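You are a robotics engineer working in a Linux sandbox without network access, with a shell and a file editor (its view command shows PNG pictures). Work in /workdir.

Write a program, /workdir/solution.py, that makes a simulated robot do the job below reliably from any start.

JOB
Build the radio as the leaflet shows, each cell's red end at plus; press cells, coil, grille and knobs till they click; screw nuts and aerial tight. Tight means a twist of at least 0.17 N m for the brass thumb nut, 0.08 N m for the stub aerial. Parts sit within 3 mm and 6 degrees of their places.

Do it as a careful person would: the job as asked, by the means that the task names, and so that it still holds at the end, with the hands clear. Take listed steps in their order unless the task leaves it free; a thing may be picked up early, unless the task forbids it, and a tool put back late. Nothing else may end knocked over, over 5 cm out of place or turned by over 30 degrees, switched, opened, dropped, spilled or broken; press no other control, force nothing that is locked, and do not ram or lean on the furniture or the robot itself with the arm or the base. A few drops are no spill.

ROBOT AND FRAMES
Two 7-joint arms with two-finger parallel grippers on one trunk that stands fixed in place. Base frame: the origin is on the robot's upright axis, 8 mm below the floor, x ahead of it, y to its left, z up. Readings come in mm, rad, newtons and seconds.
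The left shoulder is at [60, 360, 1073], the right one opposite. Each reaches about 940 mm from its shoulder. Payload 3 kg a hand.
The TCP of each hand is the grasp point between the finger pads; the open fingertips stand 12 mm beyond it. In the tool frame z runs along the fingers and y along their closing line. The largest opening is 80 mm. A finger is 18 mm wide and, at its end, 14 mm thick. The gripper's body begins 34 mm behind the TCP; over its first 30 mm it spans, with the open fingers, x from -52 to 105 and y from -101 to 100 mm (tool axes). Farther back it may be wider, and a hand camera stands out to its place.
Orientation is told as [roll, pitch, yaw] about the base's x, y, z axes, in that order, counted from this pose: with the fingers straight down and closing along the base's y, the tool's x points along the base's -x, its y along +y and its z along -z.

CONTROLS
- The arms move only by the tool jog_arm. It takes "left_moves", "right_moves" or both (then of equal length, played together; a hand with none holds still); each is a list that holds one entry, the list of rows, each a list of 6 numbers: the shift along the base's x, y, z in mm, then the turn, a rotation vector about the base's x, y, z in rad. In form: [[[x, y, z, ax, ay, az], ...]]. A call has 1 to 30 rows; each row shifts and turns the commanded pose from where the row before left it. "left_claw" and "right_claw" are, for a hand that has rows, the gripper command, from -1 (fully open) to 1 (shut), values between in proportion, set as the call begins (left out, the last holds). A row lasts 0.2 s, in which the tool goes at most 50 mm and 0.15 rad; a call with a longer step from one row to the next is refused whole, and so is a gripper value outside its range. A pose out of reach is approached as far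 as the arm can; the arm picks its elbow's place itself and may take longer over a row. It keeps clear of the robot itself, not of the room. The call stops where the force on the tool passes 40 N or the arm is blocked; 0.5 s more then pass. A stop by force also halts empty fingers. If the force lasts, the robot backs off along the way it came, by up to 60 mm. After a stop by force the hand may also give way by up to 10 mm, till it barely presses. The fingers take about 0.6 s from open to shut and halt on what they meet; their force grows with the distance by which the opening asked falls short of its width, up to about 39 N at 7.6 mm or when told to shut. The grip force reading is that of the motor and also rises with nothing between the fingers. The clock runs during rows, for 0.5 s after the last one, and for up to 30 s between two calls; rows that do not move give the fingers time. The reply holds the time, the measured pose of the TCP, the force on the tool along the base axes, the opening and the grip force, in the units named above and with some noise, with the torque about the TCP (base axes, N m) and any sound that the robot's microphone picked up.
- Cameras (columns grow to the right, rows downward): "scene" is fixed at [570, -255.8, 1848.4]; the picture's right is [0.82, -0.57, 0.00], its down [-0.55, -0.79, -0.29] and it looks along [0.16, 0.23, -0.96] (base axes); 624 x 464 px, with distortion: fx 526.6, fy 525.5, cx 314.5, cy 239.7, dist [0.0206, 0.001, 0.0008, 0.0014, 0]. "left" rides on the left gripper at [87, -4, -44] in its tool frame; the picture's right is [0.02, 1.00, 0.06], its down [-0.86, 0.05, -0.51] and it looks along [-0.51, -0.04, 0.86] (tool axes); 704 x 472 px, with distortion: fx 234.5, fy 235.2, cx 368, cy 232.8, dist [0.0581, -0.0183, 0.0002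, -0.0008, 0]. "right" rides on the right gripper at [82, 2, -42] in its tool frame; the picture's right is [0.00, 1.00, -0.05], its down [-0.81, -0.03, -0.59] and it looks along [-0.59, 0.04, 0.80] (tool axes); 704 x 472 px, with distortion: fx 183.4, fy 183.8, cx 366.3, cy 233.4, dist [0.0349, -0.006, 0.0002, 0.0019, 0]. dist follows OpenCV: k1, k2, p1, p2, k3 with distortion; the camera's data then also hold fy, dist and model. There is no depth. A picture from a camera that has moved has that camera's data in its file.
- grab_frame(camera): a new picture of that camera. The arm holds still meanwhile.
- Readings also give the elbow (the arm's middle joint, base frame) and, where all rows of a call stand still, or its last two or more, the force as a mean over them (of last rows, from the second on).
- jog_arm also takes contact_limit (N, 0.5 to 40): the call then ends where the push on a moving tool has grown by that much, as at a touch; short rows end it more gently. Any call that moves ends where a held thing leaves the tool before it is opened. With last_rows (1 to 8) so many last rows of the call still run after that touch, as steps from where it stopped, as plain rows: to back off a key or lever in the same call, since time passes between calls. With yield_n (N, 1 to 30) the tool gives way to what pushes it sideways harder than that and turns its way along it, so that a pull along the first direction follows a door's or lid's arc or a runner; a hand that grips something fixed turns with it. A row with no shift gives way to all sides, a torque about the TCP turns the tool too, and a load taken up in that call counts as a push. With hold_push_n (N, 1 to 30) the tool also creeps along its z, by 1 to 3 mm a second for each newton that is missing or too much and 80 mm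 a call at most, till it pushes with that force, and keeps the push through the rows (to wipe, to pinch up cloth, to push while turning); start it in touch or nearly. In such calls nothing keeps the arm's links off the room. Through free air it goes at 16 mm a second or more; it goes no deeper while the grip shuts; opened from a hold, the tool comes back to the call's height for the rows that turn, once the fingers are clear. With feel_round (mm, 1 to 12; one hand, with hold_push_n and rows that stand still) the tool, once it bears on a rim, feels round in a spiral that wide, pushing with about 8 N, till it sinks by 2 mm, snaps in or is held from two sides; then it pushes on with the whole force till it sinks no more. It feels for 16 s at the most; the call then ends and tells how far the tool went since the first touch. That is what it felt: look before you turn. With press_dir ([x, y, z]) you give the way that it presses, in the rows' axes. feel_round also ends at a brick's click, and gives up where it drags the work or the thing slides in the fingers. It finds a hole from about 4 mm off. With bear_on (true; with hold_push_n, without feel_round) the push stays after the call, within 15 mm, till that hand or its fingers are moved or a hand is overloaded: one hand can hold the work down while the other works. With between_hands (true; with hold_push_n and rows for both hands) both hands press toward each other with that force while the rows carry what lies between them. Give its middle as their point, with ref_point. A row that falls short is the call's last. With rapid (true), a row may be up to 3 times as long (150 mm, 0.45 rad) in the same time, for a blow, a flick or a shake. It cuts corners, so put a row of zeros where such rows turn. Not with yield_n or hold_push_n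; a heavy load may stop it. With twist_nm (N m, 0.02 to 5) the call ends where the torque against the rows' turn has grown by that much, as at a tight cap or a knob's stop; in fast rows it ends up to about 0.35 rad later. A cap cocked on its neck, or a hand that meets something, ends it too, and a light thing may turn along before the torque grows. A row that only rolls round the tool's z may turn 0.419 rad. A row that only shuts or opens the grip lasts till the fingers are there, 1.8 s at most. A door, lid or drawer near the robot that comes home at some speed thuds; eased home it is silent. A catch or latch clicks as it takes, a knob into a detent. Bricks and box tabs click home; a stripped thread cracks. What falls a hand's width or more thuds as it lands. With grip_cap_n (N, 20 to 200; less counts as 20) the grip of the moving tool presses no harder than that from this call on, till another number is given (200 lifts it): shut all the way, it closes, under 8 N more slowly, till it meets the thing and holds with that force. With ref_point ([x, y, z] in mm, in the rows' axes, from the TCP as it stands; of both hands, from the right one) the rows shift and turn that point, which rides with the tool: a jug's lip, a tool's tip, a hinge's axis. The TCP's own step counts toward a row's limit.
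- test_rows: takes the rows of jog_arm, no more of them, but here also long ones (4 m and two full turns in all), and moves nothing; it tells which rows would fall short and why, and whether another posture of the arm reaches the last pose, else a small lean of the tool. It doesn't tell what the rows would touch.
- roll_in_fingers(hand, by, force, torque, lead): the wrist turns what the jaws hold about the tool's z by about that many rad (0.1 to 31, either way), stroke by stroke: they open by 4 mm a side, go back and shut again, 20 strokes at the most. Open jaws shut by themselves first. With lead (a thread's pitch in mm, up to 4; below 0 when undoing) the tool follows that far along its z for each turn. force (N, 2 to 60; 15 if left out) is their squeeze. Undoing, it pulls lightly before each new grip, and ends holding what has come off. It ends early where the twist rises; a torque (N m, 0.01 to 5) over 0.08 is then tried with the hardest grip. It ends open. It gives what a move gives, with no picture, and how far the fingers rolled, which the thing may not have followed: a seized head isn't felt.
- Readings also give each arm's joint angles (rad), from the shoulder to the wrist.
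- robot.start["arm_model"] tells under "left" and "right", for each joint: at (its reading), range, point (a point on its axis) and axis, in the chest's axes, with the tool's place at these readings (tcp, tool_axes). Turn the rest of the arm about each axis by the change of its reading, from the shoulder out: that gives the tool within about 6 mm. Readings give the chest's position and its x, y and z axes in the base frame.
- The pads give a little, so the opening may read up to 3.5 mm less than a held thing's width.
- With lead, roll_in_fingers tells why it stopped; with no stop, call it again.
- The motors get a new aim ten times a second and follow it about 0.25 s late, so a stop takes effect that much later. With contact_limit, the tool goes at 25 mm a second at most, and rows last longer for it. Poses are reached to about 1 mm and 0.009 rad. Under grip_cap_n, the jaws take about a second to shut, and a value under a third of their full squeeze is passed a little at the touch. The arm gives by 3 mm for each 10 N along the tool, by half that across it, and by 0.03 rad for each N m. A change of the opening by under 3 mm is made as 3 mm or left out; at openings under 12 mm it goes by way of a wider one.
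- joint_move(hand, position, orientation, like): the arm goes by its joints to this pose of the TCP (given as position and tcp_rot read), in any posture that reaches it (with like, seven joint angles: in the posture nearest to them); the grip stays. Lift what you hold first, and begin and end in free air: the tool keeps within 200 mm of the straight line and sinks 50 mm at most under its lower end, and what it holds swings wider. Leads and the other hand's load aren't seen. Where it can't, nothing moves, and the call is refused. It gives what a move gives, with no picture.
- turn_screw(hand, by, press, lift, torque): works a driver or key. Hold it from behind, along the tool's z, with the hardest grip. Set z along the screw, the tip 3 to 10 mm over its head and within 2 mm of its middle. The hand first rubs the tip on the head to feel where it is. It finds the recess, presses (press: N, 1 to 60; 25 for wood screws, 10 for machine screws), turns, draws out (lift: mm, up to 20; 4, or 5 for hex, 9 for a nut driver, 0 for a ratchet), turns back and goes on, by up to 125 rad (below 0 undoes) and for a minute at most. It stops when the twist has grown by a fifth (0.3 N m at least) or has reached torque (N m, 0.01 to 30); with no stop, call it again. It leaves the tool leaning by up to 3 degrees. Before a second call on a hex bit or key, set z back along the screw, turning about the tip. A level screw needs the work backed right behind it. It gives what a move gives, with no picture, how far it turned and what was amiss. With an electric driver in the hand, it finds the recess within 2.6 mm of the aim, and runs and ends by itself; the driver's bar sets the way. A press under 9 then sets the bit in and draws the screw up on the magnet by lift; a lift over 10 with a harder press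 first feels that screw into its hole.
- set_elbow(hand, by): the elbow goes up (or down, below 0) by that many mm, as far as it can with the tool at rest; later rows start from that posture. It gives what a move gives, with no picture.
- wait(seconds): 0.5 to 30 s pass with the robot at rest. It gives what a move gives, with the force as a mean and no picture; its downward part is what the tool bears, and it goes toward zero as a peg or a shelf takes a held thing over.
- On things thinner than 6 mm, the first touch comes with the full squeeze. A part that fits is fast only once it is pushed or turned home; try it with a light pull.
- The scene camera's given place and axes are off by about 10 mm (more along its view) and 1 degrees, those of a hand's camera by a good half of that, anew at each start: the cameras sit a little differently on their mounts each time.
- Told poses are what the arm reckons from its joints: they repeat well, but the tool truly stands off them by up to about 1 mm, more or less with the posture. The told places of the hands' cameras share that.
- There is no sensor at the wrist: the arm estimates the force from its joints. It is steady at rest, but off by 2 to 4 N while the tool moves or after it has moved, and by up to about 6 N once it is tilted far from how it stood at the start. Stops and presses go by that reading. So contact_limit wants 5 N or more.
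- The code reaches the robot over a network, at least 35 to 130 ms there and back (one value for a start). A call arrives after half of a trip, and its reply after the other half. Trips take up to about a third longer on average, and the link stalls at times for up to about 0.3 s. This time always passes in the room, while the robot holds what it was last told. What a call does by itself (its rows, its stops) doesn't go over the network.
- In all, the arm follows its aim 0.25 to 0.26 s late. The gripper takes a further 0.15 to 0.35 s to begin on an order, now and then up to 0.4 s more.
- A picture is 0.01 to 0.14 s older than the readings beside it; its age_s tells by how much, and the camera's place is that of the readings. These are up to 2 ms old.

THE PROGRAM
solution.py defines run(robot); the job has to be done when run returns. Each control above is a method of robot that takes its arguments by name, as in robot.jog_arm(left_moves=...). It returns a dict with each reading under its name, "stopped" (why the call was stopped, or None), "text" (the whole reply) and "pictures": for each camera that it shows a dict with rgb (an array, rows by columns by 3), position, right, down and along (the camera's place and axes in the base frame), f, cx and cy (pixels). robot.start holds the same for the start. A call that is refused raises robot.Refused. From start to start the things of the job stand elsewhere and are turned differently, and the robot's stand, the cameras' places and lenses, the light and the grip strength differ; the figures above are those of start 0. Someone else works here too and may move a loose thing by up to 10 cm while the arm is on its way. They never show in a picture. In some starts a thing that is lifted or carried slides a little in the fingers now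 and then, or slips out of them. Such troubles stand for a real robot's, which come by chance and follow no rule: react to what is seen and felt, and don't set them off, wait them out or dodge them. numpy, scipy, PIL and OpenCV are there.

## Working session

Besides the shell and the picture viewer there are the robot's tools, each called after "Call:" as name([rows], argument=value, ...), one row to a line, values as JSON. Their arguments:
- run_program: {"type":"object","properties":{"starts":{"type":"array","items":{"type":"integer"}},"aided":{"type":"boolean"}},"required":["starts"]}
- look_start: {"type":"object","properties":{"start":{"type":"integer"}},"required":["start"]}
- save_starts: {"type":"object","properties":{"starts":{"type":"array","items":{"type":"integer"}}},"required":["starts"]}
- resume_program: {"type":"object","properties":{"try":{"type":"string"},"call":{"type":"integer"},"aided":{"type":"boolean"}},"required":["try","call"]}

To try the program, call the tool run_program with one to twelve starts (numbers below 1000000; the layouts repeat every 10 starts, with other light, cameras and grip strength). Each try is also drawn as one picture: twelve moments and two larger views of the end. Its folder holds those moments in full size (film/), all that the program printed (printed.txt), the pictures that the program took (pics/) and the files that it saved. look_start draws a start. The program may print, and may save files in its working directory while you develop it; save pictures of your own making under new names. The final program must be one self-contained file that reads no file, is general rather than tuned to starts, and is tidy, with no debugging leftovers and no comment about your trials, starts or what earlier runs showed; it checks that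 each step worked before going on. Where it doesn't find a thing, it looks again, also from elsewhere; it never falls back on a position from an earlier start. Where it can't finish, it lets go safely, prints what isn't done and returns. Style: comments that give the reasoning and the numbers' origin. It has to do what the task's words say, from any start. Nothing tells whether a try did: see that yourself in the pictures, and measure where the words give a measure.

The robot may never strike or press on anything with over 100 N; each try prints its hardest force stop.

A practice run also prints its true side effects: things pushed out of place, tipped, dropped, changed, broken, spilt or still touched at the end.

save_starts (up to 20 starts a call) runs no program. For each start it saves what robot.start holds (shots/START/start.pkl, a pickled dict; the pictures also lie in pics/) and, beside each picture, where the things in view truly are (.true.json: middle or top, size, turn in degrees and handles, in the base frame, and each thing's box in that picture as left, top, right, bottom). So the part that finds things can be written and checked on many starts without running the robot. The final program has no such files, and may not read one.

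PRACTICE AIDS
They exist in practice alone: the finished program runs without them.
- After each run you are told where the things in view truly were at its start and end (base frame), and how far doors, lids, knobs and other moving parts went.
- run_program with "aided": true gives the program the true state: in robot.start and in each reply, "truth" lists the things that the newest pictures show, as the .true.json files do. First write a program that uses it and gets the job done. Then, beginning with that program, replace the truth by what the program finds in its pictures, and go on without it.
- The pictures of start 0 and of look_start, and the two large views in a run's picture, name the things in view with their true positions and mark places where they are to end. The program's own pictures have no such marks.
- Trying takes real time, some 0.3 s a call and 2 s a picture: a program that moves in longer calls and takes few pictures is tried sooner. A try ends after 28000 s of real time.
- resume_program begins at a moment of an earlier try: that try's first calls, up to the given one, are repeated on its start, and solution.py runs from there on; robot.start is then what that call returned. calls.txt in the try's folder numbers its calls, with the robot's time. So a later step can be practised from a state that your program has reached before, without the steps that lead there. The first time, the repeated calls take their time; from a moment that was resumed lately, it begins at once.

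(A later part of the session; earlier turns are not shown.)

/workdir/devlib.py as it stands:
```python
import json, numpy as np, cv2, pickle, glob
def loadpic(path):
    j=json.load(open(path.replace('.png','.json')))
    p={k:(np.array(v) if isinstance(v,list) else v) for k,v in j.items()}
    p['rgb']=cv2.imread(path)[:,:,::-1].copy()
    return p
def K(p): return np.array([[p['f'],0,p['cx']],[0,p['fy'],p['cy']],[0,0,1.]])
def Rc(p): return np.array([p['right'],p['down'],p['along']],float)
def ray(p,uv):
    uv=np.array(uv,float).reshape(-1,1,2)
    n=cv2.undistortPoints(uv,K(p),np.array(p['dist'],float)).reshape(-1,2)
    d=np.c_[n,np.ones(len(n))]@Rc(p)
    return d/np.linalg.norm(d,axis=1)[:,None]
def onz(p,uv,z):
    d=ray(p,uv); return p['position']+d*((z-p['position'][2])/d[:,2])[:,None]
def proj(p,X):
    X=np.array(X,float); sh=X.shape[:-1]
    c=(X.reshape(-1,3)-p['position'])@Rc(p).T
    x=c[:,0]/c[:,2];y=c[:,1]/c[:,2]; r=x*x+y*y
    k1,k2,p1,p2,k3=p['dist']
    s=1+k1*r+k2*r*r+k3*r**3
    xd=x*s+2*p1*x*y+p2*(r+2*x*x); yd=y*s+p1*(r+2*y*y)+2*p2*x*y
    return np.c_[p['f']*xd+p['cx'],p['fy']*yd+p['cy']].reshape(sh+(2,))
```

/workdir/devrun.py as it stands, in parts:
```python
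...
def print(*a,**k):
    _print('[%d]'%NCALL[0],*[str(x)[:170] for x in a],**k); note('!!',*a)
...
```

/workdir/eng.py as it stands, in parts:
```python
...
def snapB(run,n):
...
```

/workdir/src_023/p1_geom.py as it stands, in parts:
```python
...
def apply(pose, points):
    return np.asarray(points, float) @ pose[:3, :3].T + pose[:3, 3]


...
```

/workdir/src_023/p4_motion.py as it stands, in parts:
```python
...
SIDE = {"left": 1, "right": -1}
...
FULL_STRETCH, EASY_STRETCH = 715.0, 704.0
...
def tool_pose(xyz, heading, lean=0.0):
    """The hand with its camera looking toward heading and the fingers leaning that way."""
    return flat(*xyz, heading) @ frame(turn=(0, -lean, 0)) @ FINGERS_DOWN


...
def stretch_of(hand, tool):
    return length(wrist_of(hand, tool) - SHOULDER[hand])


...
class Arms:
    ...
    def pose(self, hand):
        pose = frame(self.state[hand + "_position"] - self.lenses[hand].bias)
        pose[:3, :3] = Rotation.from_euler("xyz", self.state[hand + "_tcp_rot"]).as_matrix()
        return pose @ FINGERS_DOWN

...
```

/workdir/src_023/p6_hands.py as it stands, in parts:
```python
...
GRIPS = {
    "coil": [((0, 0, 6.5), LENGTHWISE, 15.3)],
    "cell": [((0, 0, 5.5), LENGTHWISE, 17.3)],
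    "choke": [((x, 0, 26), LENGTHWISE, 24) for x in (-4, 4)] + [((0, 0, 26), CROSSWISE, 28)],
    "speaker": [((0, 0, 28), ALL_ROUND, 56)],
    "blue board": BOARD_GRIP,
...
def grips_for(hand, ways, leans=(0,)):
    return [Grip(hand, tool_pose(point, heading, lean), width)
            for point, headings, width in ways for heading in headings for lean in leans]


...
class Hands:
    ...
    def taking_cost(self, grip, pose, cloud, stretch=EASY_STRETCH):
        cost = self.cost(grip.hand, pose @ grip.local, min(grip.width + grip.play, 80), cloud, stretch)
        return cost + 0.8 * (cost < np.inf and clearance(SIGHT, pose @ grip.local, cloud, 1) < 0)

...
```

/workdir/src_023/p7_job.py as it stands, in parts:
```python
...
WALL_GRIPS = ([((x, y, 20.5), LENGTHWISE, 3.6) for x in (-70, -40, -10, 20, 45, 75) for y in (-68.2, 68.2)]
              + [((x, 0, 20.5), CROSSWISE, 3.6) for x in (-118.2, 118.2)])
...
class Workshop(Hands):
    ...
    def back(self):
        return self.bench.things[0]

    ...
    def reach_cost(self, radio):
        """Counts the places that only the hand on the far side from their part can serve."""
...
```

View /workdir/v/a.png

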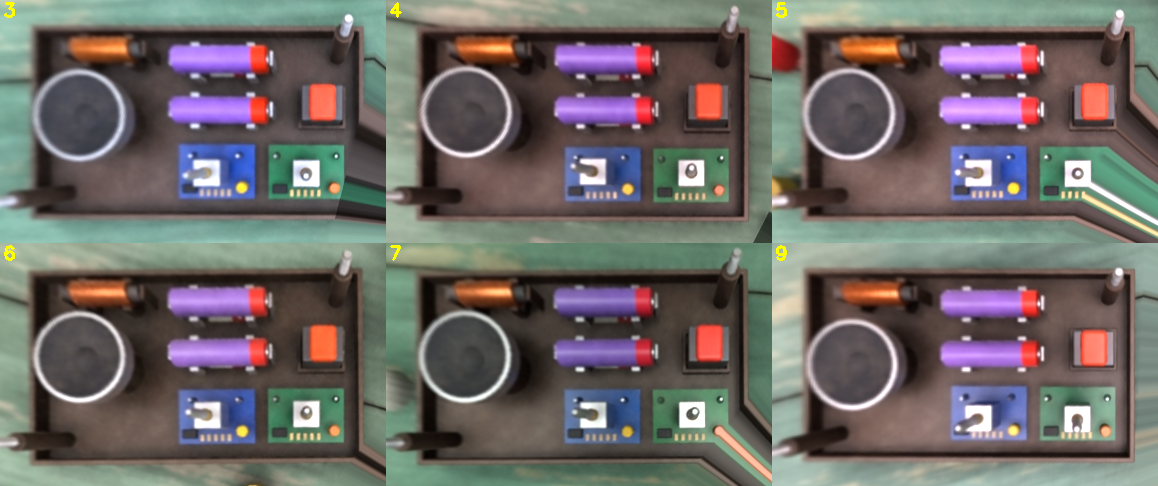

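Call:
run_program(starts=[1100,1101,1102,1103,1104,1105,1106,1107,1108,1109,1111,1112])

```text
start 1100: the program ran to its end; ended at 1284 s after 667 calls; force stops 0; side effects: none; picture: runs/024_start1100/film.png
truly, at the start (base frame, mm): radio back shell middle [747.0, -40.0, 766.0], turned -104.0 degrees; red choke middle [652.0, -223.0, 751.0], turned 122.0 degrees; round radio speaker middle [793.0, 118.0, 752.0], turned -81.0 degrees; blue radio board middle [784.0, 282.0, 762.0], turned -101.0 degrees; green radio board middle [846.0, 207.0, 762.0], turned -83.0 degrees; radio front shell middle [901.0, -325.0, 759.0], turned -118.0 degrees; copper aerial coil middle [645.0, 253.0, 745.0], turned -68.0 degrees; purple laptop cell middle [600.0, 155.0, 746.0], turned -112.0 degrees; purple laptop cell middle [675.0, 170.0, 746.0], turned -102.0 degrees; brass thumb nut middle [629.0, -186.0, 745.0], turned -92.0 degrees; brass thumb nut middle [594.0, -290.0, 745.0], turned -104.0 degrees; black speaker grille middle [906.0, 108.0, 745.0], turned -114.0 degrees; red radio knob middle [736.0, 136.0, 746.0], turned -97.0 degrees; white radio knob middle [766.0, -273.0, 746.0], turned -51.0 degrees; stub aerial middle [658.0, -370.0, 772.0], turned -116.0 degrees
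truly, at the end (base frame, mm): radio back shell middle [652.0, -34.0, 766.0], turned -90.0 degrees; blue radio board middle [616.0, -45.0, 770.0], turned -90.0 degrees; radio front shell middle [653.0, -33.0, 775.0], turned -90.0 degrees; brass thumb nut middle [703.0, -136.0, 790.0], turned -154.0 degrees; brass thumb nut middle [600.0, 69.0, 790.0], turned -90.0 degrees; black speaker grille middle [653.0, 29.0, 788.0], turned -130.0 degrees; red radio knob middle [616.0, -45.0, 792.0], turned -82.0 degrees; white radio knob middle [616.0, -111.0, 792.0], turned 24.0 degrees; stub aerial middle [703.0, 67.0, 819.0], turned -81.0 degrees; round silver motor middle [631.0, -574.0, 764.0], turned -84.0 degrees; teal block battery middle [730.0, -577.0, 761.0], turned -50.0 degrees; white phone charger middle [718.0, -659.0, 751.0], turned -158.0 degrees; green screwdriver middle [804.0, -490.0, 749.0], turned -9.0 degrees; tall blue capacitor middle [834.0, -683.0, 758.0], turned -67.0 degrees; porcelain lamp holder middle [831.0, 492.0, 752.0], turned -66.0 degrees; blue marker middle [899.0, -560.0, 747.0], turned 7.0 degrees
[197] Trying again: the left arm was stopped: stopped in row 5 (left hand): the held thing left the tool; the commanded pose is now the measured one.
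[667] The radio is built.

start 1101: the program ran to its end; ended at 1132 s after 553 calls; force stops 0; side effects: none; picture: runs/024_start1101/film.png
truly, at the start (base frame, mm): radio back shell middle [792.0, 18.0, 761.0], turned -107.0 degrees; red choke middle [742.0, -220.0, 746.0], turned 34.0 degrees; round radio speaker middle [802.0, 250.0, 747.0], turned -89.0 degrees; blue radio board middle [743.0, 330.0, 757.0], turned -69.0 degrees; green radio board middle [843.0, 332.0, 757.0], turned -126.0 degrees; radio front shell middle [867.0, -260.0, 754.0], turned -79.0 degrees; copper aerial coil middle [596.0, -109.0, 740.0], turned 83.0 degrees; purple laptop cell middle [577.0, 107.0, 741.0], turned 110.0 degrees; purple laptop cell middle [669.0, 302.0, 741.0], turned -89.0 degrees; brass thumb nut middle [581.0, 284.0, 740.0], turned -76.0 degrees; brass thumb nut middle [672.0, -138.0, 740.0], turned -60.0 degrees; black speaker grille middle [889.0, 253.0, 740.0], turned -84.0 degrees; red radio knob middle [648.0, 232.0, 741.0], turned -102.0 degrees; white radio knob middle [642.0, -248.0, 741.0], turned -76.0 degrees; stub aerial middle [663.0, -320.0, 767.0], turned -57.0 degrees; porcelain lamp holder middle [736.0, 548.0, 747.0], turned -123.0 degrees
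truly, at the end (base frame, mm): radio back shell middle [712.0, 31.0, 761.0], turned -106.0 degrees; radio front shell middle [712.0, 31.0, 770.0], turned -106.0 degrees; brass thumb nut middle [691.0, 143.0, 785.0], turned -92.0 degrees; brass thumb nut middle [733.0, -82.0, 785.0], turned -49.0 degrees; black speaker grille middle [730.0, 91.0, 783.0], turned -87.0 degrees; red radio knob middle [675.0, 29.0, 787.0], turned -118.0 degrees; white radio knob middle [656.0, -33.0, 787.0], turned -63.0 degrees; stub aerial middle [789.0, 113.0, 814.0], turned -19.0 degrees; round silver motor middle [627.0, -552.0, 759.0], turned -122.0 degrees; teal block battery middle [692.0, -462.0, 756.0], turned -116.0 degrees; white phone charger middle [753.0, -547.0, 746.0], turned -55.0 degrees; tall blue capacitor middle [827.0, -593.0, 753.0], turned -94.0 degrees; blue marker middle [843.0, -501.0, 742.0], turned 6.0 degrees; green screwdriver middle [852.0, -435.0, 744.0], turned 3.0 degrees; dark red scent bottle middle [890.0, -595.0, 766.0], turned -112.0 degrees; white pocket tray middle [811.0, -782.0, 743.0], turned -87.0 degrees
[553] The radio is built.

start 1102: the program ran to its end; ended at 1226 s after 654 calls; force stops 0; side effects: none; picture: runs/024_start1102/film.png
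truly, at the start (base frame, mm): radio back shell middle [731.0, -1.0, 765.0], turned -84.0 degrees; red choke middle [693.0, -159.0, 750.0], turned -68.0 degrees; round radio speaker middle [779.0, 185.0, 751.0], turned -90.0 degrees; blue radio board middle [754.0, 301.0, 761.0], turned -78.0 degrees; green radio board middle [847.0, 336.0, 761.0], turned -76.0 degrees; radio front shell middle [840.0, -281.0, 758.0], turned -89.0 degrees; copper aerial coil middle [613.0, 127.0, 744.0], turned -76.0 degrees; purple laptop cell middle [587.0, 254.0, 745.0], turned -105.0 degrees; purple laptop cell middle [698.0, 273.0, 745.0], turned -75.0 degrees; brass thumb nut middle [593.0, -164.0, 744.0], turned -81.0 degrees; brass thumb nut middle [678.0, -230.0, 744.0], turned -106.0 degrees; black speaker grille middle [872.0, 194.0, 744.0], turned -72.0 degrees; red radio knob middle [713.0, -211.0, 745.0], turned -110.0 degrees; white radio knob middle [682.0, 156.0, 745.0], turned -61.0 degrees; stub aerial middle [597.0, -307.0, 771.0], turned -114.0 degrees; teal block battery middle [639.0, -470.0, 760.0], turned -58.0 degrees
truly, at the end (base frame, mm): radio back shell middle [640.0, -1.0, 765.0], turned -84.0 degrees; green radio board middle [612.0, -83.0, 769.0], turned -84.0 degrees; radio front shell middle [640.0, -1.0, 774.0], turned -84.0 degrees; brass thumb nut middle [578.0, 95.0, 789.0], turned -84.0 degrees; brass thumb nut middle [702.0, -97.0, 789.0], turned -137.0 degrees; black speaker grille middle [634.0, 60.0, 786.0], turned -85.0 degrees; red radio knob middle [606.0, -17.0, 791.0], turned -133.0 degrees; white radio knob middle [612.0, -83.0, 791.0], turned -55.0 degrees; stub aerial middle [680.0, 103.0, 818.0], turned -77.0 degrees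; round silver motor middle [671.0, -556.0, 763.0], turned -140.0 degrees; porcelain lamp holder middle [702.0, 597.0, 751.0], turned -76.0 degrees; teal block battery middle [639.0, -470.0, 760.0], turned -58.0 degrees; porcelain lamp holder middle [722.0, 689.0, 751.0], turned -33.0 degrees; white phone charger middle [760.0, -582.0, 750.0], turned -62.0 degrees; green screwdriver middle [806.0, -451.0, 748.0], turned 6.0 degrees; tall blue capacitor middle [833.0, -564.0, 757.0], turned -103.0 degrees
[494] Trying again: the grille isn't where it was.
[654] The radio is built.

start 1103: the program ran to its end; ended at 1327 s after 675 calls; force stops 0; side effects: none; picture: runs/024_start1103/film.png
truly, at the start (base frame, mm): radio back shell middle [669.0, 46.0, 764.0], turned -90.0 degrees; red choke middle [729.0, -127.0, 749.0], turned 85.0 degrees; round radio speaker middle [776.0, 247.0, 750.0], turned -75.0 degrees; blue radio board middle [767.0, 341.0, 760.0], turned -93.0 degrees; green radio board middle [890.0, 303.0, 760.0], turned -67.0 degrees; radio front shell middle [846.0, -239.0, 757.0], turned -82.0 degrees; copper aerial coil middle [684.0, 348.0, 743.0], turned 101.0 degrees; purple laptop cell middle [556.0, 332.0, 744.0], turned -86.0 degrees; purple laptop cell middle [565.0, 135.0, 744.0], turned 80.0 degrees; brass thumb nut middle [810.0, -52.0, 743.0], turned -110.0 degrees; brass thumb nut middle [627.0, -225.0, 743.0], turned -41.0 degrees; black speaker grille middle [817.0, 184.0, 743.0], turned -64.0 degrees; red radio knob middle [634.0, -152.0, 744.0], turned -97.0 degrees; white radio knob middle [670.0, 250.0, 744.0], turned -95.0 degrees; stub aerial middle [632.0, -297.0, 770.0], turned -121.0 degrees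; porcelain lamp holder middle [697.0, 588.0, 750.0], turned -142.0 degrees
truly, at the end (base frame, mm): radio back shell middle [668.0, 45.0, 764.0], turned -91.0 degrees; radio front shell middle [668.0, 46.0, 773.0], turned -90.0 degrees; brass thumb nut middle [719.0, -57.0, 788.0], turned -47.0 degrees; brass thumb nut middle [617.0, 148.0, 788.0], turned -19.0 degrees; black speaker grille middle [669.0, 108.0, 785.0], turned -95.0 degrees; red radio knob middle [632.0, 34.0, 790.0], turned -83.0 degrees; white radio knob middle [632.0, -33.0, 790.0], turned -110.0 degrees; stub aerial middle [719.0, 145.0, 817.0], turned -88.0 degrees; round silver motor middle [633.0, -593.0, 762.0], turned -147.0 degrees; teal block battery middle [681.0, -522.0, 759.0], turned -20.0 degrees; porcelain lamp holder middle [697.0, 588.0, 750.0], turned -142.0 degrees; porcelain lamp holder middle [710.0, 687.0, 750.0], turned -83.0 degrees; white phone charger middle [746.0, -537.0, 749.0], turned -71.0 degrees; black lamp collar middle [778.0, 656.0, 750.0], turned -138.0 degrees; tall blue capacitor middle [814.0, -576.0, 756.0], turned -64.0 degrees; white pocket tray middle [810.0, -761.0, 746.0], turned -87.0 degrees
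[428] Trying again: the right arm was stopped: stopped in row 2 (right hand): the held thing left the tool; the commanded pose is now the measured one.
[675] The radio is built.

start 1104: the program ran to its end; ended at 1309 s after 649 calls; force stops 0; side effects: none; picture: runs/024_start1104/film.png
truly, at the start (base frame, mm): radio back shell middle [771.0, -98.0, 761.0], turned -83.0 degrees; red choke middle [617.0, -169.0, 747.0], turned 42.0 degrees; round radio speaker middle [807.0, 117.0, 748.0], turned -90.0 degrees; blue radio board middle [903.0, 231.0, 758.0], turned -74.0 degrees; green radio board middle [763.0, 229.0, 758.0], turned -123.0 degrees; radio front shell middle [853.0, -377.0, 755.0], turned -92.0 degrees; copper aerial coil middle [677.0, 230.0, 741.0], turned -114.0 degrees; purple laptop cell middle [696.0, 117.0, 742.0], turned 84.0 degrees; purple laptop cell middle [609.0, 154.0, 742.0], turned 88.0 degrees; brass thumb nut middle [613.0, -218.0, 741.0], turned -81.0 degrees; brass thumb nut middle [635.0, -278.0, 741.0], turned -86.0 degrees; black speaker grille middle [894.0, 141.0, 741.0], turned -99.0 degrees; red radio knob middle [735.0, 63.0, 742.0], turned -100.0 degrees; white radio knob middle [727.0, -332.0, 742.0], turned -104.0 degrees; stub aerial middle [613.0, -330.0, 768.0], turned -108.0 degrees; porcelain lamp holder middle [794.0, 454.0, 748.0], turned -52.0 degrees
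truly, at the end (base frame, mm): radio back shell middle [676.0, -62.0, 761.0], turned -83.0 degrees; blue radio board middle [642.0, -77.0, 766.0], turned -83.0 degrees; radio front shell middle [677.0, -62.0, 771.0], turned -83.0 degrees; brass thumb nut middle [613.0, 33.0, 785.0], turned -58.0 degrees; brass thumb nut middle [740.0, -157.0, 785.0], turned -65.0 degrees; black speaker grille middle [670.0, 0.0, 783.0], turned -106.0 degrees; red radio knob middle [642.0, -77.0, 788.0], turned -122.0 degrees; white radio knob middle [650.0, -143.0, 788.0], turned -68.0 degrees; stub aerial middle [715.0, 44.0, 815.0], turned -65.0 degrees; round silver motor middle [622.0, -616.0, 760.0], turned -149.0 degrees; teal block battery middle [665.0, -560.0, 757.0], turned -101.0 degrees; white phone charger middle [709.0, -637.0, 747.0], turned -79.0 degrees; porcelain lamp holder middle [762.0, 583.0, 748.0], turned -70.0 degrees; green screwdriver middle [814.0, -535.0, 745.0], turned 7.0 degrees; tall blue capacitor middle [814.0, -677.0, 754.0], turned -89.0 degrees; porcelain lamp holder middle [794.0, 454.0, 748.0], turned -52.0 degrees
[649] The radio is built.

start 1105: the program ran to its end; ended at 1413 s after 674 calls; force stops 0; side effects: none; picture: runs/024_start1105/film.png
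truly, at the start (base frame, mm): radio back shell middle [729.0, -69.0, 753.0], turned -87.0 degrees; red choke middle [726.0, -253.0, 739.0], turned 141.0 degrees; round radio speaker middle [869.0, 49.0, 740.0], turned -84.0 degrees; blue radio board middle [758.0, 221.0, 750.0], turned -44.0 degrees; green radio board middle [841.0, 244.0, 750.0], turned -95.0 degrees; radio front shell middle [922.0, -328.0, 747.0], turned -80.0 degrees; copper aerial coil middle [607.0, -324.0, 733.0], turned 15.0 degrees; purple laptop cell middle [604.0, 183.0, 734.0], turned -126.0 degrees; purple laptop cell middle [670.0, 213.0, 734.0], turned -83.0 degrees; brass thumb nut middle [587.0, -151.0, 733.0], turned -96.0 degrees; brass thumb nut middle [636.0, 87.0, 733.0], turned -105.0 degrees; black speaker grille middle [890.0, 155.0, 733.0], turned -93.0 degrees; red radio knob middle [742.0, 89.0, 734.0], turned -52.0 degrees; white radio knob middle [643.0, -219.0, 734.0], turned -110.0 degrees; stub aerial middle [739.0, -405.0, 760.0], turned -95.0 degrees; teal block battery middle [697.0, -521.0, 749.0], turned -53.0 degrees
truly, at the end (base frame, mm): radio back shell middle [687.0, -60.0, 753.0], turned -90.0 degrees; blue radio board middle [651.0, -73.0, 758.0], turned -89.0 degrees; radio front shell middle [687.0, -59.0, 763.0], turned -90.0 degrees; brass thumb nut middle [634.0, 42.0, 777.0], turned -29.0 degrees; brass thumb nut middle [739.0, -161.0, 777.0], turned -154.0 degrees; black speaker grille middle [687.0, 3.0, 775.0], turned -108.0 degrees; red radio knob middle [651.0, -73.0, 780.0], turned -37.0 degrees; stub aerial middle [736.0, 41.0, 807.0], turned -65.0 degrees; round silver motor middle [626.0, -679.0, 752.0], turned -82.0 degrees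; teal block battery middle [697.0, -521.0, 749.0], turned -53.0 degrees; porcelain lamp holder middle [755.0, 568.0, 740.0], turned -39.0 degrees; white phone charger middle [765.0, -681.0, 739.0], turned -56.0 degrees; green screwdriver middle [804.0, -545.0, 737.0], turned 49.0 degrees; tall blue capacitor middle [814.0, -647.0, 746.0], turned -84.0 degrees; porcelain lamp holder middle [814.0, 489.0, 740.0], turned -58.0 degrees; black lamp collar middle [898.0, 612.0, 740.0], turned -82.0 degrees
[351] Trying again: the front isn't where it was.
[674] The radio is built.

start 1106: the program ran to its end; ended at 1213 s after 579 calls; force stops 0; side effects: none; picture: runs/024_start1106/film.png
truly, at the start (base frame, mm): radio back shell middle [659.0, -7.0, 764.0], turned -76.0 degrees; red choke middle [529.0, -186.0, 749.0], turned -61.0 degrees; round radio speaker middle [752.0, 199.0, 750.0], turned -90.0 degrees; blue radio board middle [915.0, 137.0, 760.0], turned -99.0 degrees; green radio board middle [720.0, 322.0, 760.0], turned -79.0 degrees; radio front shell middle [770.0, -268.0, 757.0], turned -73.0 degrees; copper aerial coil middle [554.0, 246.0, 743.0], turned 76.0 degrees; purple laptop cell middle [670.0, 270.0, 744.0], turned 111.0 degrees; purple laptop cell middle [589.0, 180.0, 744.0], turned -97.0 degrees; brass thumb nut middle [573.0, -69.0, 743.0], turned -120.0 degrees; brass thumb nut middle [518.0, -239.0, 743.0], turned -70.0 degrees; black speaker grille middle [836.0, 71.0, 743.0], turned -90.0 degrees; red radio knob middle [526.0, 33.0, 744.0], turned -83.0 degrees; white radio knob middle [638.0, -212.0, 744.0], turned -119.0 degrees; stub aerial middle [644.0, -308.0, 770.0], turned -114.0 degrees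; teal block battery middle [615.0, -504.0, 759.0], turned -56.0 degrees
truly, at the end (base frame, mm): radio back shell middle [660.0, -9.0, 764.0], turned -76.0 degrees; blue radio board middle [629.0, -29.0, 768.0], turned -76.0 degrees; radio front shell middle [661.0, -8.0, 773.0], turned -76.0 degrees; brass thumb nut middle [735.0, -95.0, 788.0], turned -74.0 degrees; brass thumb nut middle [586.0, 78.0, 788.0], turned -42.0 degrees; black speaker grille middle [646.0, 52.0, 785.0], turned -106.0 degrees; red radio knob middle [629.0, -29.0, 790.0], turned -159.0 degrees; white radio knob middle [644.0, -93.0, 790.0], turned -105.0 degrees; stub aerial middle [686.0, 101.0, 817.0], turned -65.0 degrees; round silver motor middle [542.0, -571.0, 762.0], turned -148.0 degrees; white phone charger middle [651.0, -584.0, 749.0], turned -79.0 degrees; teal block battery middle [615.0, -504.0, 759.0], turned -56.0 degrees; tall blue capacitor middle [713.0, -623.0, 756.0], turned -70.0 degrees; porcelain lamp holder middle [730.0, 573.0, 750.0], turned -144.0 degrees; dark red scent bottle middle [773.0, -635.0, 769.0], turned -103.0 degrees; porcelain lamp holder middle [757.0, 672.0, 750.0], turned -153.0 degrees
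[286] Trying again: the front isn't where it was.
[579] The radio is built.

start 1107: the program ran to its end; ended at 1349 s after 707 calls; force stops 0; side effects: none; picture: runs/024_start1107/film.png
truly, at the start (base frame, mm): radio back shell middle [804.0, -55.0, 761.0], turned -82.0 degrees; red choke middle [656.0, -88.0, 746.0], turned -106.0 degrees; round radio speaker middle [742.0, 112.0, 747.0], turned -69.0 degrees; blue radio board middle [776.0, 261.0, 757.0], turned -68.0 degrees; green radio board middle [904.0, 241.0, 757.0], turned -80.0 degrees; radio front shell middle [874.0, -351.0, 754.0], turned -105.0 degrees; copper aerial coil middle [662.0, -188.0, 740.0], turned 177.0 degrees; purple laptop cell middle [616.0, 131.0, 741.0], turned -93.0 degrees; purple laptop cell middle [653.0, 232.0, 741.0], turned -22.0 degrees; brass thumb nut middle [636.0, -256.0, 740.0], turned -62.0 degrees; brass thumb nut middle [686.0, 126.0, 740.0], turned -105.0 degrees; black speaker grille middle [854.0, 126.0, 740.0], turned -102.0 degrees; red radio knob middle [761.0, -258.0, 741.0], turned -95.0 degrees; white radio knob middle [670.0, 44.0, 741.0], turned -91.0 degrees; stub aerial middle [710.0, -328.0, 767.0], turned -133.0 degrees; teal block battery middle [709.0, -549.0, 756.0], turned -121.0 degrees
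truly, at the end (base frame, mm): radio back shell middle [696.0, -75.0, 761.0], turned -81.0 degrees; round radio speaker middle [687.0, -14.0, 759.0], turned -29.0 degrees; blue radio board middle [663.0, -92.0, 765.0], turned -81.0 degrees; green radio board middle [673.0, -157.0, 765.0], turned -81.0 degrees; radio front shell middle [697.0, -74.0, 770.0], turned -81.0 degrees; brass thumb nut middle [764.0, -167.0, 785.0], turned -89.0 degrees; brass thumb nut middle [629.0, 18.0, 785.0], turned -124.0 degrees; black speaker grille middle [687.0, -13.0, 782.0], turned -123.0 degrees; red radio knob middle [663.0, -92.0, 787.0], turned -56.0 degrees; white radio knob middle [673.0, -157.0, 787.0], turned -112.0 degrees; stub aerial middle [731.0, 33.0, 814.0], turned -106.0 degrees; round silver motor middle [678.0, -651.0, 759.0], turned -61.0 degrees; teal block battery middle [709.0, -549.0, 756.0], turned -121.0 degrees; porcelain lamp holder middle [739.0, 605.0, 747.0], turned -96.0 degrees; porcelain lamp holder middle [723.0, 529.0, 747.0], turned -137.0 degrees; white phone charger middle [833.0, -607.0, 746.0], turned -92.0 degrees
[75] Trying again: the choke isn't where it was.
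[707] The radio is built.

start 1108: the program ran to its end; ended at 1200 s after 580 calls; force stops 0; side effects: none; picture: runs/024_start1108/film.png
truly, at the start (base frame, mm): radio back shell middle [708.0, 21.0, 755.0], turned -80.0 degrees; red choke middle [643.0, -170.0, 740.0], turned -92.0 degrees; round radio speaker middle [763.0, 207.0, 741.0], turned -92.0 degrees; blue radio board middle [880.0, 256.0, 751.0], turned -93.0 degrees; green radio board middle [816.0, 330.0, 751.0], turned -58.0 degrees; radio front shell middle [799.0, -242.0, 748.0], turned -84.0 degrees; copper aerial coil middle [577.0, -125.0, 734.0], turned -164.0 degrees; purple laptop cell middle [516.0, 265.0, 735.0], turned -85.0 degrees; purple laptop cell middle [641.0, 304.0, 735.0], turned -28.0 degrees; brass thumb nut middle [588.0, 163.0, 734.0], turned -69.0 degrees; brass thumb nut middle [566.0, -167.0, 734.0], turned -93.0 degrees; black speaker grille middle [837.0, 112.0, 734.0], turned -61.0 degrees; red radio knob middle [619.0, -253.0, 735.0], turned -101.0 degrees; white radio knob middle [629.0, 195.0, 735.0], turned -67.0 degrees; stub aerial middle [575.0, -283.0, 761.0], turned -117.0 degrees; green screwdriver middle [800.0, -446.0, 738.0], turned -6.0 degrees
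truly, at the end (base frame, mm): radio back shell middle [698.0, 15.0, 755.0], turned -79.0 degrees; radio front shell middle [699.0, 16.0, 764.0], turned -79.0 degrees; brass thumb nut middle [769.0, -75.0, 779.0], turned -78.0 degrees; brass thumb nut middle [627.0, 105.0, 779.0], turned -80.0 degrees; black speaker grille middle [687.0, 77.0, 776.0], turned -34.0 degrees; red radio knob middle [666.0, -3.0, 781.0], turned -89.0 degrees; white radio knob middle [679.0, -69.0, 781.0], turned -86.0 degrees; stub aerial middle [728.0, 124.0, 808.0], turned -86.0 degrees; round silver motor middle [585.0, -581.0, 753.0], turned -135.0 degrees; teal block battery middle [646.0, -559.0, 750.0], turned -70.0 degrees; porcelain lamp holder middle [643.0, 660.0, 741.0], turned -134.0 degrees; white phone charger middle [697.0, -531.0, 740.0], turned -69.0 degrees; porcelain lamp holder middle [721.0, 550.0, 741.0], turned -94.0 degrees; black lamp collar middle [737.0, 638.0, 741.0], turned -106.0 degrees; tall blue capacitor middle [805.0, -600.0, 747.0], turned -91.0 degrees; brown switch dome middle [815.0, 574.0, 739.0], turned -74.0 degrees
[580] The radio is built.

start 1109: the program ran to its end; ended at 674 s after 432 calls; force stops 0; side effects: none; picture: runs/024_start1109/film.png
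truly, at the start (base frame, mm): radio back shell middle [725.0, 78.0, 765.0], turned -102.0 degrees; red choke middle [602.0, -75.0, 750.0], turned -79.0 degrees; round radio speaker middle [781.0, 242.0, 751.0], turned -101.0 degrees; blue radio board middle [928.0, 292.0, 761.0], turned 63.0 degrees; green radio board middle [844.0, 351.0, 761.0], turned 87.0 degrees; radio front shell middle [857.0, -258.0, 758.0], turned -109.0 degrees; copper aerial coil middle [605.0, 85.0, 744.0], turned -84.0 degrees; purple laptop cell middle [549.0, 342.0, 745.0], turned -91.0 degrees; purple laptop cell middle [653.0, 316.0, 745.0], turned -33.0 degrees; brass thumb nut middle [579.0, -147.0, 744.0], turned -91.0 degrees; brass thumb nut middle [666.0, -210.0, 744.0], turned -85.0 degrees; black speaker grille middle [861.0, 200.0, 744.0], turned -62.0 degrees; red radio knob middle [637.0, -177.0, 745.0], turned -79.0 degrees; white radio knob middle [705.0, 254.0, 745.0], turned -116.0 degrees; stub aerial middle [693.0, -268.0, 771.0], turned -51.0 degrees; teal block battery middle [687.0, -515.0, 760.0], turned -125.0 degrees
truly, at the end (base frame, mm): radio back shell middle [699.0, 61.0, 765.0], turned -102.0 degrees; red choke middle [693.0, -30.0, 754.0], turned -102.0 degrees; round radio speaker middle [712.0, 122.0, 763.0], turned -82.0 degrees; blue radio board middle [662.0, 56.0, 769.0], turned -102.0 degrees; green radio board middle [648.0, -9.0, 769.0], turned -101.0 degrees; radio front shell middle [857.0, -258.0, 758.0], turned -109.0 degrees; copper aerial coil middle [760.0, 112.0, 756.0], turned -102.0 degrees; purple laptop cell middle [737.0, 33.0, 757.0], turned -102.0 degrees; purple laptop cell middle [703.0, 40.0, 757.0], turned -101.0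 degrees; brass thumb nut middle [579.0, -147.0, 744.0], turned -91.0 degrees; brass thumb nut middle [666.0, -210.0, 744.0], turned -85.0 degrees; black speaker grille middle [861.0, 200.0, 744.0], turned -62.0 degrees; red radio knob middle [637.0, -177.0, 745.0], turned -79.0 degrees; white radio knob middle [705.0, 254.0, 745.0], turned -116.0 degrees; stub aerial middle [693.0, -268.0, 771.0], turned -51.0 degrees; round silver motor middle [642.0, -587.0, 763.0], turned -95.0 degrees
[311] Trying again: no hand can draw the back shell along.
[331] Trying again: no hand can draw the back shell along.
[351] Trying again: no hand can draw the back shell along.
[371] Trying again: no hand can draw the back shell along.
[391] Trying again: no hand can draw the back shell along.
[411] Trying again: no hand can draw the back shell along.
[431] Trying again: no hand can draw the back shell along.
[431] Given up: no attempt worked.
[432] Not fitted: front, nut, nut, grille, red knob, white knob, aerial

start 1111: the program ran to its end; ended at 1203 s after 592 calls; force stops 0; side effects: none; picture: runs/024_start1111/film.png
truly, at the start (base frame, mm): radio back shell middle [792.0, 19.0, 761.0], turned -107.0 degrees; red choke middle [742.0, -219.0, 746.0], turned 34.0 degrees; round radio speaker middle [802.0, 250.0, 747.0], turned -89.0 degrees; blue radio board middle [743.0, 330.0, 757.0], turned -69.0 degrees; green radio board middle [843.0, 332.0, 757.0], turned -126.0 degrees; radio front shell middle [867.0, -260.0, 754.0], turned -79.0 degrees; copper aerial coil middle [596.0, -109.0, 740.0], turned 83.0 degrees; purple laptop cell middle [577.0, 107.0, 741.0], turned 110.0 degrees; purple laptop cell middle [669.0, 302.0, 741.0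], turned -88.0 degrees; brass thumb nut middle [581.0, 284.0, 740.0], turned -76.0 degrees; brass thumb nut middle [672.0, -138.0, 740.0], turned -60.0 degrees; black speaker grille middle [889.0, 253.0, 740.0], turned -84.0 degrees; red radio knob middle [648.0, 232.0, 741.0], turned -102.0 degrees; white radio knob middle [642.0, -248.0, 741.0], turned -76.0 degrees; stub aerial middle [663.0, -320.0, 767.0], turned -57.0 degrees; teal block battery middle [692.0, -462.0, 756.0], turned -116.0 degrees
truly, at the end (base frame, mm): radio back shell middle [710.0, 27.0, 761.0], turned -105.0 degrees; radio front shell middle [711.0, 26.0, 770.0], turned -105.0 degrees; brass thumb nut middle [687.0, 139.0, 785.0], turned -82.0 degrees; brass thumb nut middle [734.0, -85.0, 785.0], turned -59.0 degrees; black speaker grille middle [727.0, 86.0, 783.0], turned -84.0 degrees; red radio knob middle [673.0, 25.0, 787.0], turned -117.0 degrees; white radio knob middle [656.0, -39.0, 787.0], turned -62.0 degrees; stub aerial middle [786.0, 110.0, 814.0], turned -21.0 degrees; round silver motor middle [627.0, -551.0, 759.0], turned -121.0 degrees; porcelain lamp holder middle [738.0, 625.0, 747.0], turned -105.0 degrees; porcelain lamp holder middle [735.0, 548.0, 747.0], turned -123.0 degrees; teal block battery middle [692.0, -462.0, 756.0], turned -116.0 degrees; white phone charger middle [753.0, -547.0, 746.0], turned -55.0 degrees; tall blue capacitor middle [827.0, -592.0, 753.0], turned -94.0 degrees; black lamp collar middle [825.0, 694.0, 747.0], turned -87.0 degrees; blue marker middle [843.0, -500.0, 742.0], turned 6.0 degrees
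[268] Trying again: the front isn't where it was.
[592] The radio is built.

start 1112: the program ran to its end; ended at 1268 s after 660 calls; force stops 0; side effects: none; picture: runs/024_start1112/film.png
truly, at the start (base frame, mm): radio back shell middle [731.0, -1.0, 765.0], turned -85.0 degrees; red choke middle [693.0, -159.0, 750.0], turned -68.0 degrees; round radio speaker middle [779.0, 185.0, 751.0], turned -90.0 degrees; blue radio board middle [754.0, 301.0, 761.0], turned -78.0 degrees; green radio board middle [847.0, 336.0, 761.0], turned -76.0 degrees; radio front shell middle [839.0, -281.0, 758.0], turned -89.0 degrees; copper aerial coil middle [613.0, 127.0, 744.0], turned -76.0 degrees; purple laptop cell middle [587.0, 253.0, 745.0], turned -105.0 degrees; purple laptop cell middle [699.0, 273.0, 745.0], turned -75.0 degrees; brass thumb nut middle [593.0, -164.0, 744.0], turned -81.0 degrees; brass thumb nut middle [677.0, -230.0, 744.0], turned -106.0 degrees; black speaker grille middle [872.0, 194.0, 744.0], turned -73.0 degrees; red radio knob middle [713.0, -212.0, 745.0], turned -110.0 degrees; white radio knob middle [683.0, 156.0, 745.0], turned -61.0 degrees; stub aerial middle [597.0, -308.0, 771.0], turned -114.0 degrees; teal block battery middle [639.0, -471.0, 760.0], turned -58.0 degrees
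truly, at the end (base frame, mm): radio back shell middle [640.0, 1.0, 765.0], turned -84.0 degrees; green radio board middle [613.0, -80.0, 769.0], turned -84.0 degrees; radio front shell middle [641.0, 2.0, 774.0], turned -84.0 degrees; brass thumb nut middle [578.0, 97.0, 789.0], turned -67.0 degrees; brass thumb nut middle [702.0, -95.0, 789.0], turned -109.0 degrees; black speaker grille middle [635.0, 63.0, 786.0], turned -81.0 degrees; red radio knob middle [606.0, -14.0, 791.0], turned -134.0 degrees; white radio knob middle [613.0, -80.0, 791.0], turned -56.0 degrees; stub aerial middle [681.0, 106.0, 818.0], turned -72.0 degrees; round silver motor middle [671.0, -556.0, 763.0], turned -140.0 degrees; porcelain lamp holder middle [702.0, 596.0, 751.0], turned -76.0 degrees; teal block battery middle [639.0, -471.0, 760.0], turned -58.0 degrees; white phone charger middle [760.0, -583.0, 750.0], turned -62.0 degrees; green screwdriver middle [806.0, -452.0, 748.0], turned 6.0 degrees; tall blue capacitor middle [833.0, -564.0, 757.0], turned -103.0 degrees; black lamp collar middle [863.0, 630.0, 751.0], turned -40.0 degrees
[660] The radio is built.
```

```bash
cd /workdir
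timeout 200 python3 chk.py 024 | cut -c1-110; for s in "1105 351" "1106 286" "1111 268"; do set -- $s; echo "== $s"; grep -E "^   #" runs/024_start$1/log.txt | awk -v n=$2 '{split($2,a,/[][]/); if (a[2]>=n-12 && a[2]<=n+42) print}' | grep -v -E "STEP|radio" | cut -c1-120 | head -8; done; cat > t.py <<'E'
from eng import *
run='024_start1109'
n=int(sorted(glob.glob(f'runs/{run}/snap*.pkl'))[-1][-8:-4]); B=snapB(run,n); b=B.bench
print(B.back.place,B.reach_cost(B.back.pose),[ (s.kind,[round(stretch_of(h,tool_pose(apply(B.back.pose@s.seat,GRIPS[s.kind][0][0]),0))) for h in SIDE]) for s in B.todo])
cloud=b.cloud()
print([round(B.taking_cost(g,B.back.pose,cloud,FULL_STRETCH),1) for h in SIDE for g in grips_for(h,WALL_GRIPS)])
E
python3 t.py | sed 's/np.float64//g'; grep GOAL runs/024_start1109/log.txt | head -3
```

```text
024_start1100 co1 ce1 ce1 n:19+19+0T n:18+18+1T gr1 re1 wh1 a:18+0T {'snap'}
024_start1101 co1 ce1 ce1 n:19+19+0T n:19+19+0T gr1 re1 wh1 a:18T {'snap'}
024_start1102 co1 ce1 ce1 n:18+18+1T n:19+19+1T gr0 gr1 re1 wh1 a:18+0T {'snap ', 'snap'}
024_start1103 co1 ce1 ce1 n:18+18+1T n: n:17+9+9+2T gr1 re1 wh1 a:19+0T {'snap'}
024_start1104 co1 ce1 ce1 n:19+19+0T n:19+19+3T gr1 re1 wh1 a:18+8T {'snap'}
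024_start1105 co1 ce1 ce1 n:18+18+1T n:18+18+1T gr1 re1 wh1 a:18+6T {'snap'}
024_start1106 co1 ce1 ce1 n:19+19+0T n:19+18T gr1 re1 wh1 a:18+0T {'snap ', 'snap'}
024_start1107 co1 ce1 ce1 n:19+19+0T n:18+18+3T gr1 re1 wh1 a:18+0T {'snap'}
024_start1108 co1 ce1 ce1 n:19+18T n:18+18+1T gr1 re1 wh1 a:19+3T {'snap'}
024_start1109 co1 ce1 ce1 {'snap ', 'snap'}
024_start1111 co1 ce1 ce1 n:19+18T n:19+19+0T gr1 re1 wh1 a:18+1T {'snap'}
024_start1112 co1 ce1 ce1 n:18+18+1T n:19+19+0T gr1 re1 wh1 a:18+1T {'snap ', 'snap'}
== 1105 351
   # [340] hold [0.4, 0.1, -0.6] [-0.006, 0.001, 0.0] [0.5, 0.54, 0.58]
   # [344] shifted to [677.0, -404.0, 726.0]
   # [344] GOAL front [923.0, -328.0, 726.0] -> [793.0, -358.0, 726.0]
   # [348] refit front [-0.5, 0.5, -0.1] 0.88
   # [351] refit front [2.2, 2.3, 0.0] 0.09
   # [351] !! Trying again: the front isn't where it was.
   # [372] REVIEW missing [] new [('front', 924, -238)]
   # [384] FIND front [925.0, -238.0, 726.0] True 0.87 at [925.0, -238.2, 725.6] tilt 0.0
== 1106 286
   # [279] seated blue board [0.7, 0.5, 0.1] 0.87
   # [279] height blue board [0.7, 0.5, 0.1]
   # [279] seated speaker [0.1, -0.8, -0.1] 0.9
   # [279] height speaker [0.1, -0.8, -0.1]
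   # [279] seated green board [0.7, 0.4, 0.2] 0.85
   # [279] height green board [0.7, 0.4, 0.2]
   # [279] seated choke [-0.3, -0.2, -0.3] 0.78
   # [279] height choke [-0.3, -0.2, -0.3]
== 1111 268
   # [256] hold [0.7, 0.0, -0.5] [-0.0, -0.002, -0.007] [0.88, 0.88, 0.88]
   # [259] height blue board [0.1, 0.3, 0.3]
   # [259] INSERTED blue board calls 8
   # [263] seated blue board [0.5, 0.3, 0.4] 0.88
   # [263] height blue board [0.5, 0.3, 0.4]
   # [263] GOAL front [867.0, -261.0, 734.0] -> [797.0, -271.0, 734.0]
   # [268] refit front [5.8, 6.4, -0.5] 0.15
   # [268] !! Trying again: the front isn't where it was.
[699.20533466  61.15305912 736.20628638] inf [('front', [641, 696]), ('nut', [554, 723]), ('nut', [700, 654]), ('grille', [610, 726]), ('red knob', [590, 647]), ('white knob', [610, 601]), ('aerial', [652, 785])]
[(2.4), (3.0), inf, inf, (2.4), (3.1), inf, inf, inf, inf, inf, inf, inf, inf, inf, inf, inf, inf, inf, inf, inf, inf, (19.9), inf, inf, inf, inf, inf, inf, (2.8), inf, inf, inf, (2.4), inf, inf, inf, inf, inf, inf, inf, inf, inf, inf, inf, inf, inf, inf, inf, inf, inf, (17.1), inf, inf, inf, inf]
   # [47] GOAL back [725.0, 78.0, 736.0] -> [698.0, 60.0, 736.0]
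   # [311] GOAL back [699.0, 61.0, 736.0] -> [638.0, 0.0, 736.0]
   # [331] GOAL back [699.0, 61.0, 736.0] -> [638.0, 0.0, 736.0]
```

```bash
cd /workdir && cat > stat.py <<'E'
import re,glob,collections,numpy as np,sys
Q=collections.defaultdict(list)
for d in sum((glob.glob(f'runs/{a}*') for a in sys.argv[1:]),[]):
    L=open(d+'/log.txt').read()
    for k,q in re.findall(r'refit ([a-z ]+) \[.*?\] ([\d.]+)',L): Q[k].append(float(q))
    for q in re.findall(r'radio \[.*?\] ([\d.]+)',L): Q['RADIO'].append(float(q))
    for k,q in re.findall(r'seated ([a-z ]+) \[.*?\] ([\d.]+)',L): Q['SEAT '+k].append(float(q))
    for k,q in re.findall(r'INSERTED ([a-z ]+) calls (\d+)',L): Q['CALLS '+k].append(-int(q))
for k in sorted(Q): print(k,len(Q[k]),sorted(Q[k])[:8 if k[0]!='C' else 4],np.median(Q[k]).round(2))
E
mv stat.py qstat.py; python3 qstat.py 023 024
```

```text
CALLS aerial 17 [-23, -14, -14, -14] -12.0
CALLS blue board 18 [-13, -13, -13, -13] -10.5
CALLS cell 36 [-13, -13, -13, -13] -10.0
CALLS choke 18 [-13, -13, -13, -13] -10.0
CALLS coil 18 [-28, -23, -20, -13] -10.0
CALLS front 17 [-14, -14, -14, -14] -12.0
CALLS green board 18 [-13, -13, -13, -13] -10.0
CALLS grille 17 [-13, -13, -13, -13] -12.0
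CALLS nut 34 [-45, -41, -14, -14] -13.0
CALLS red knob 17 [-13, -13, -13, -12] -10.0
CALLS speaker 18 [-13, -13, -13, -13] -11.0
CALLS white knob 17 [-13, -13, -13, -13] -12.0
RADIO 422 [0.49, 0.65, 0.65, 0.7, 0.71, 0.71, 0.72, 0.72] 0.86
SEAT aerial 33 [0.52, 0.52, 0.53, 0.54, 0.55, 0.55, 0.55, 0.56] 0.61
SEAT blue board 36 [0.82, 0.82, 0.83, 0.84, 0.84, 0.85, 0.85, 0.86] 0.87
SEAT choke 36 [0.65, 0.67, 0.68, 0.7, 0.73, 0.73, 0.73, 0.74] 0.78
SEAT front 17 [0.93, 0.94, 0.94, 0.94, 0.94, 0.95, 0.95, 0.95] 0.95
SEAT green board 36 [0.74, 0.77, 0.77, 0.78, 0.79, 0.79, 0.8, 0.81] 0.86
SEAT nut 98 [0.32, 0.62, 0.63, 0.63, 0.65, 0.66, 0.68, 0.69] 0.82
SEAT speaker 36 [0.89, 0.89, 0.9, 0.9, 0.9, 0.9, 0.91, 0.92] 0.93
aerial 75 [0.55, 0.59, 0.6, 0.6, 0.6, 0.62, 0.62, 0.64] 0.7
back 42 [0.56, 0.56, 0.62, 0.63, 0.63, 0.63, 0.64, 0.65] 0.74
blue board 75 [0.63, 0.63, 0.64, 0.64, 0.65, 0.65, 0.67, 0.67] 0.71
cell 159 [0.01, 0.12, 0.41, 0.59, 0.63, 0.64, 0.65, 0.66] 0.79
choke 68 [0.02, 0.57, 0.63, 0.65, 0.67, 0.68, 0.68, 0.69] 0.8
coil 78 [0.63, 0.65, 0.65, 0.65, 0.66, 0.66, 0.68, 0.69] 0.77
front 112 [0.09, 0.15, 0.17, 0.7, 0.73, 0.78, 0.78, 0.79] 0.86
green board 81 [0.34, 0.36, 0.39, 0.44, 0.44, 0.44, 0.46, 0.47] 0.65
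grille 95 [0.1, 0.37, 0.42, 0.42, 0.44, 0.5, 0.5, 0.58] 0.71
nut 120 [0.0, 0.56, 0.58, 0.59, 0.6, 0.62, 0.63, 0.64] 0.8
red knob 69 [0.59, 0.59, 0.59, 0.6, 0.61, 0.61, 0.62, 0.62] 0.71
speaker 75 [0.77, 0.78, 0.79, 0.79, 0.79, 0.8, 0.8, 0.82] 0.87
white knob 64 [0.27, 0.27, 0.28, 0.28, 0.3, 0.31, 0.32, 0.35] 0.66
```

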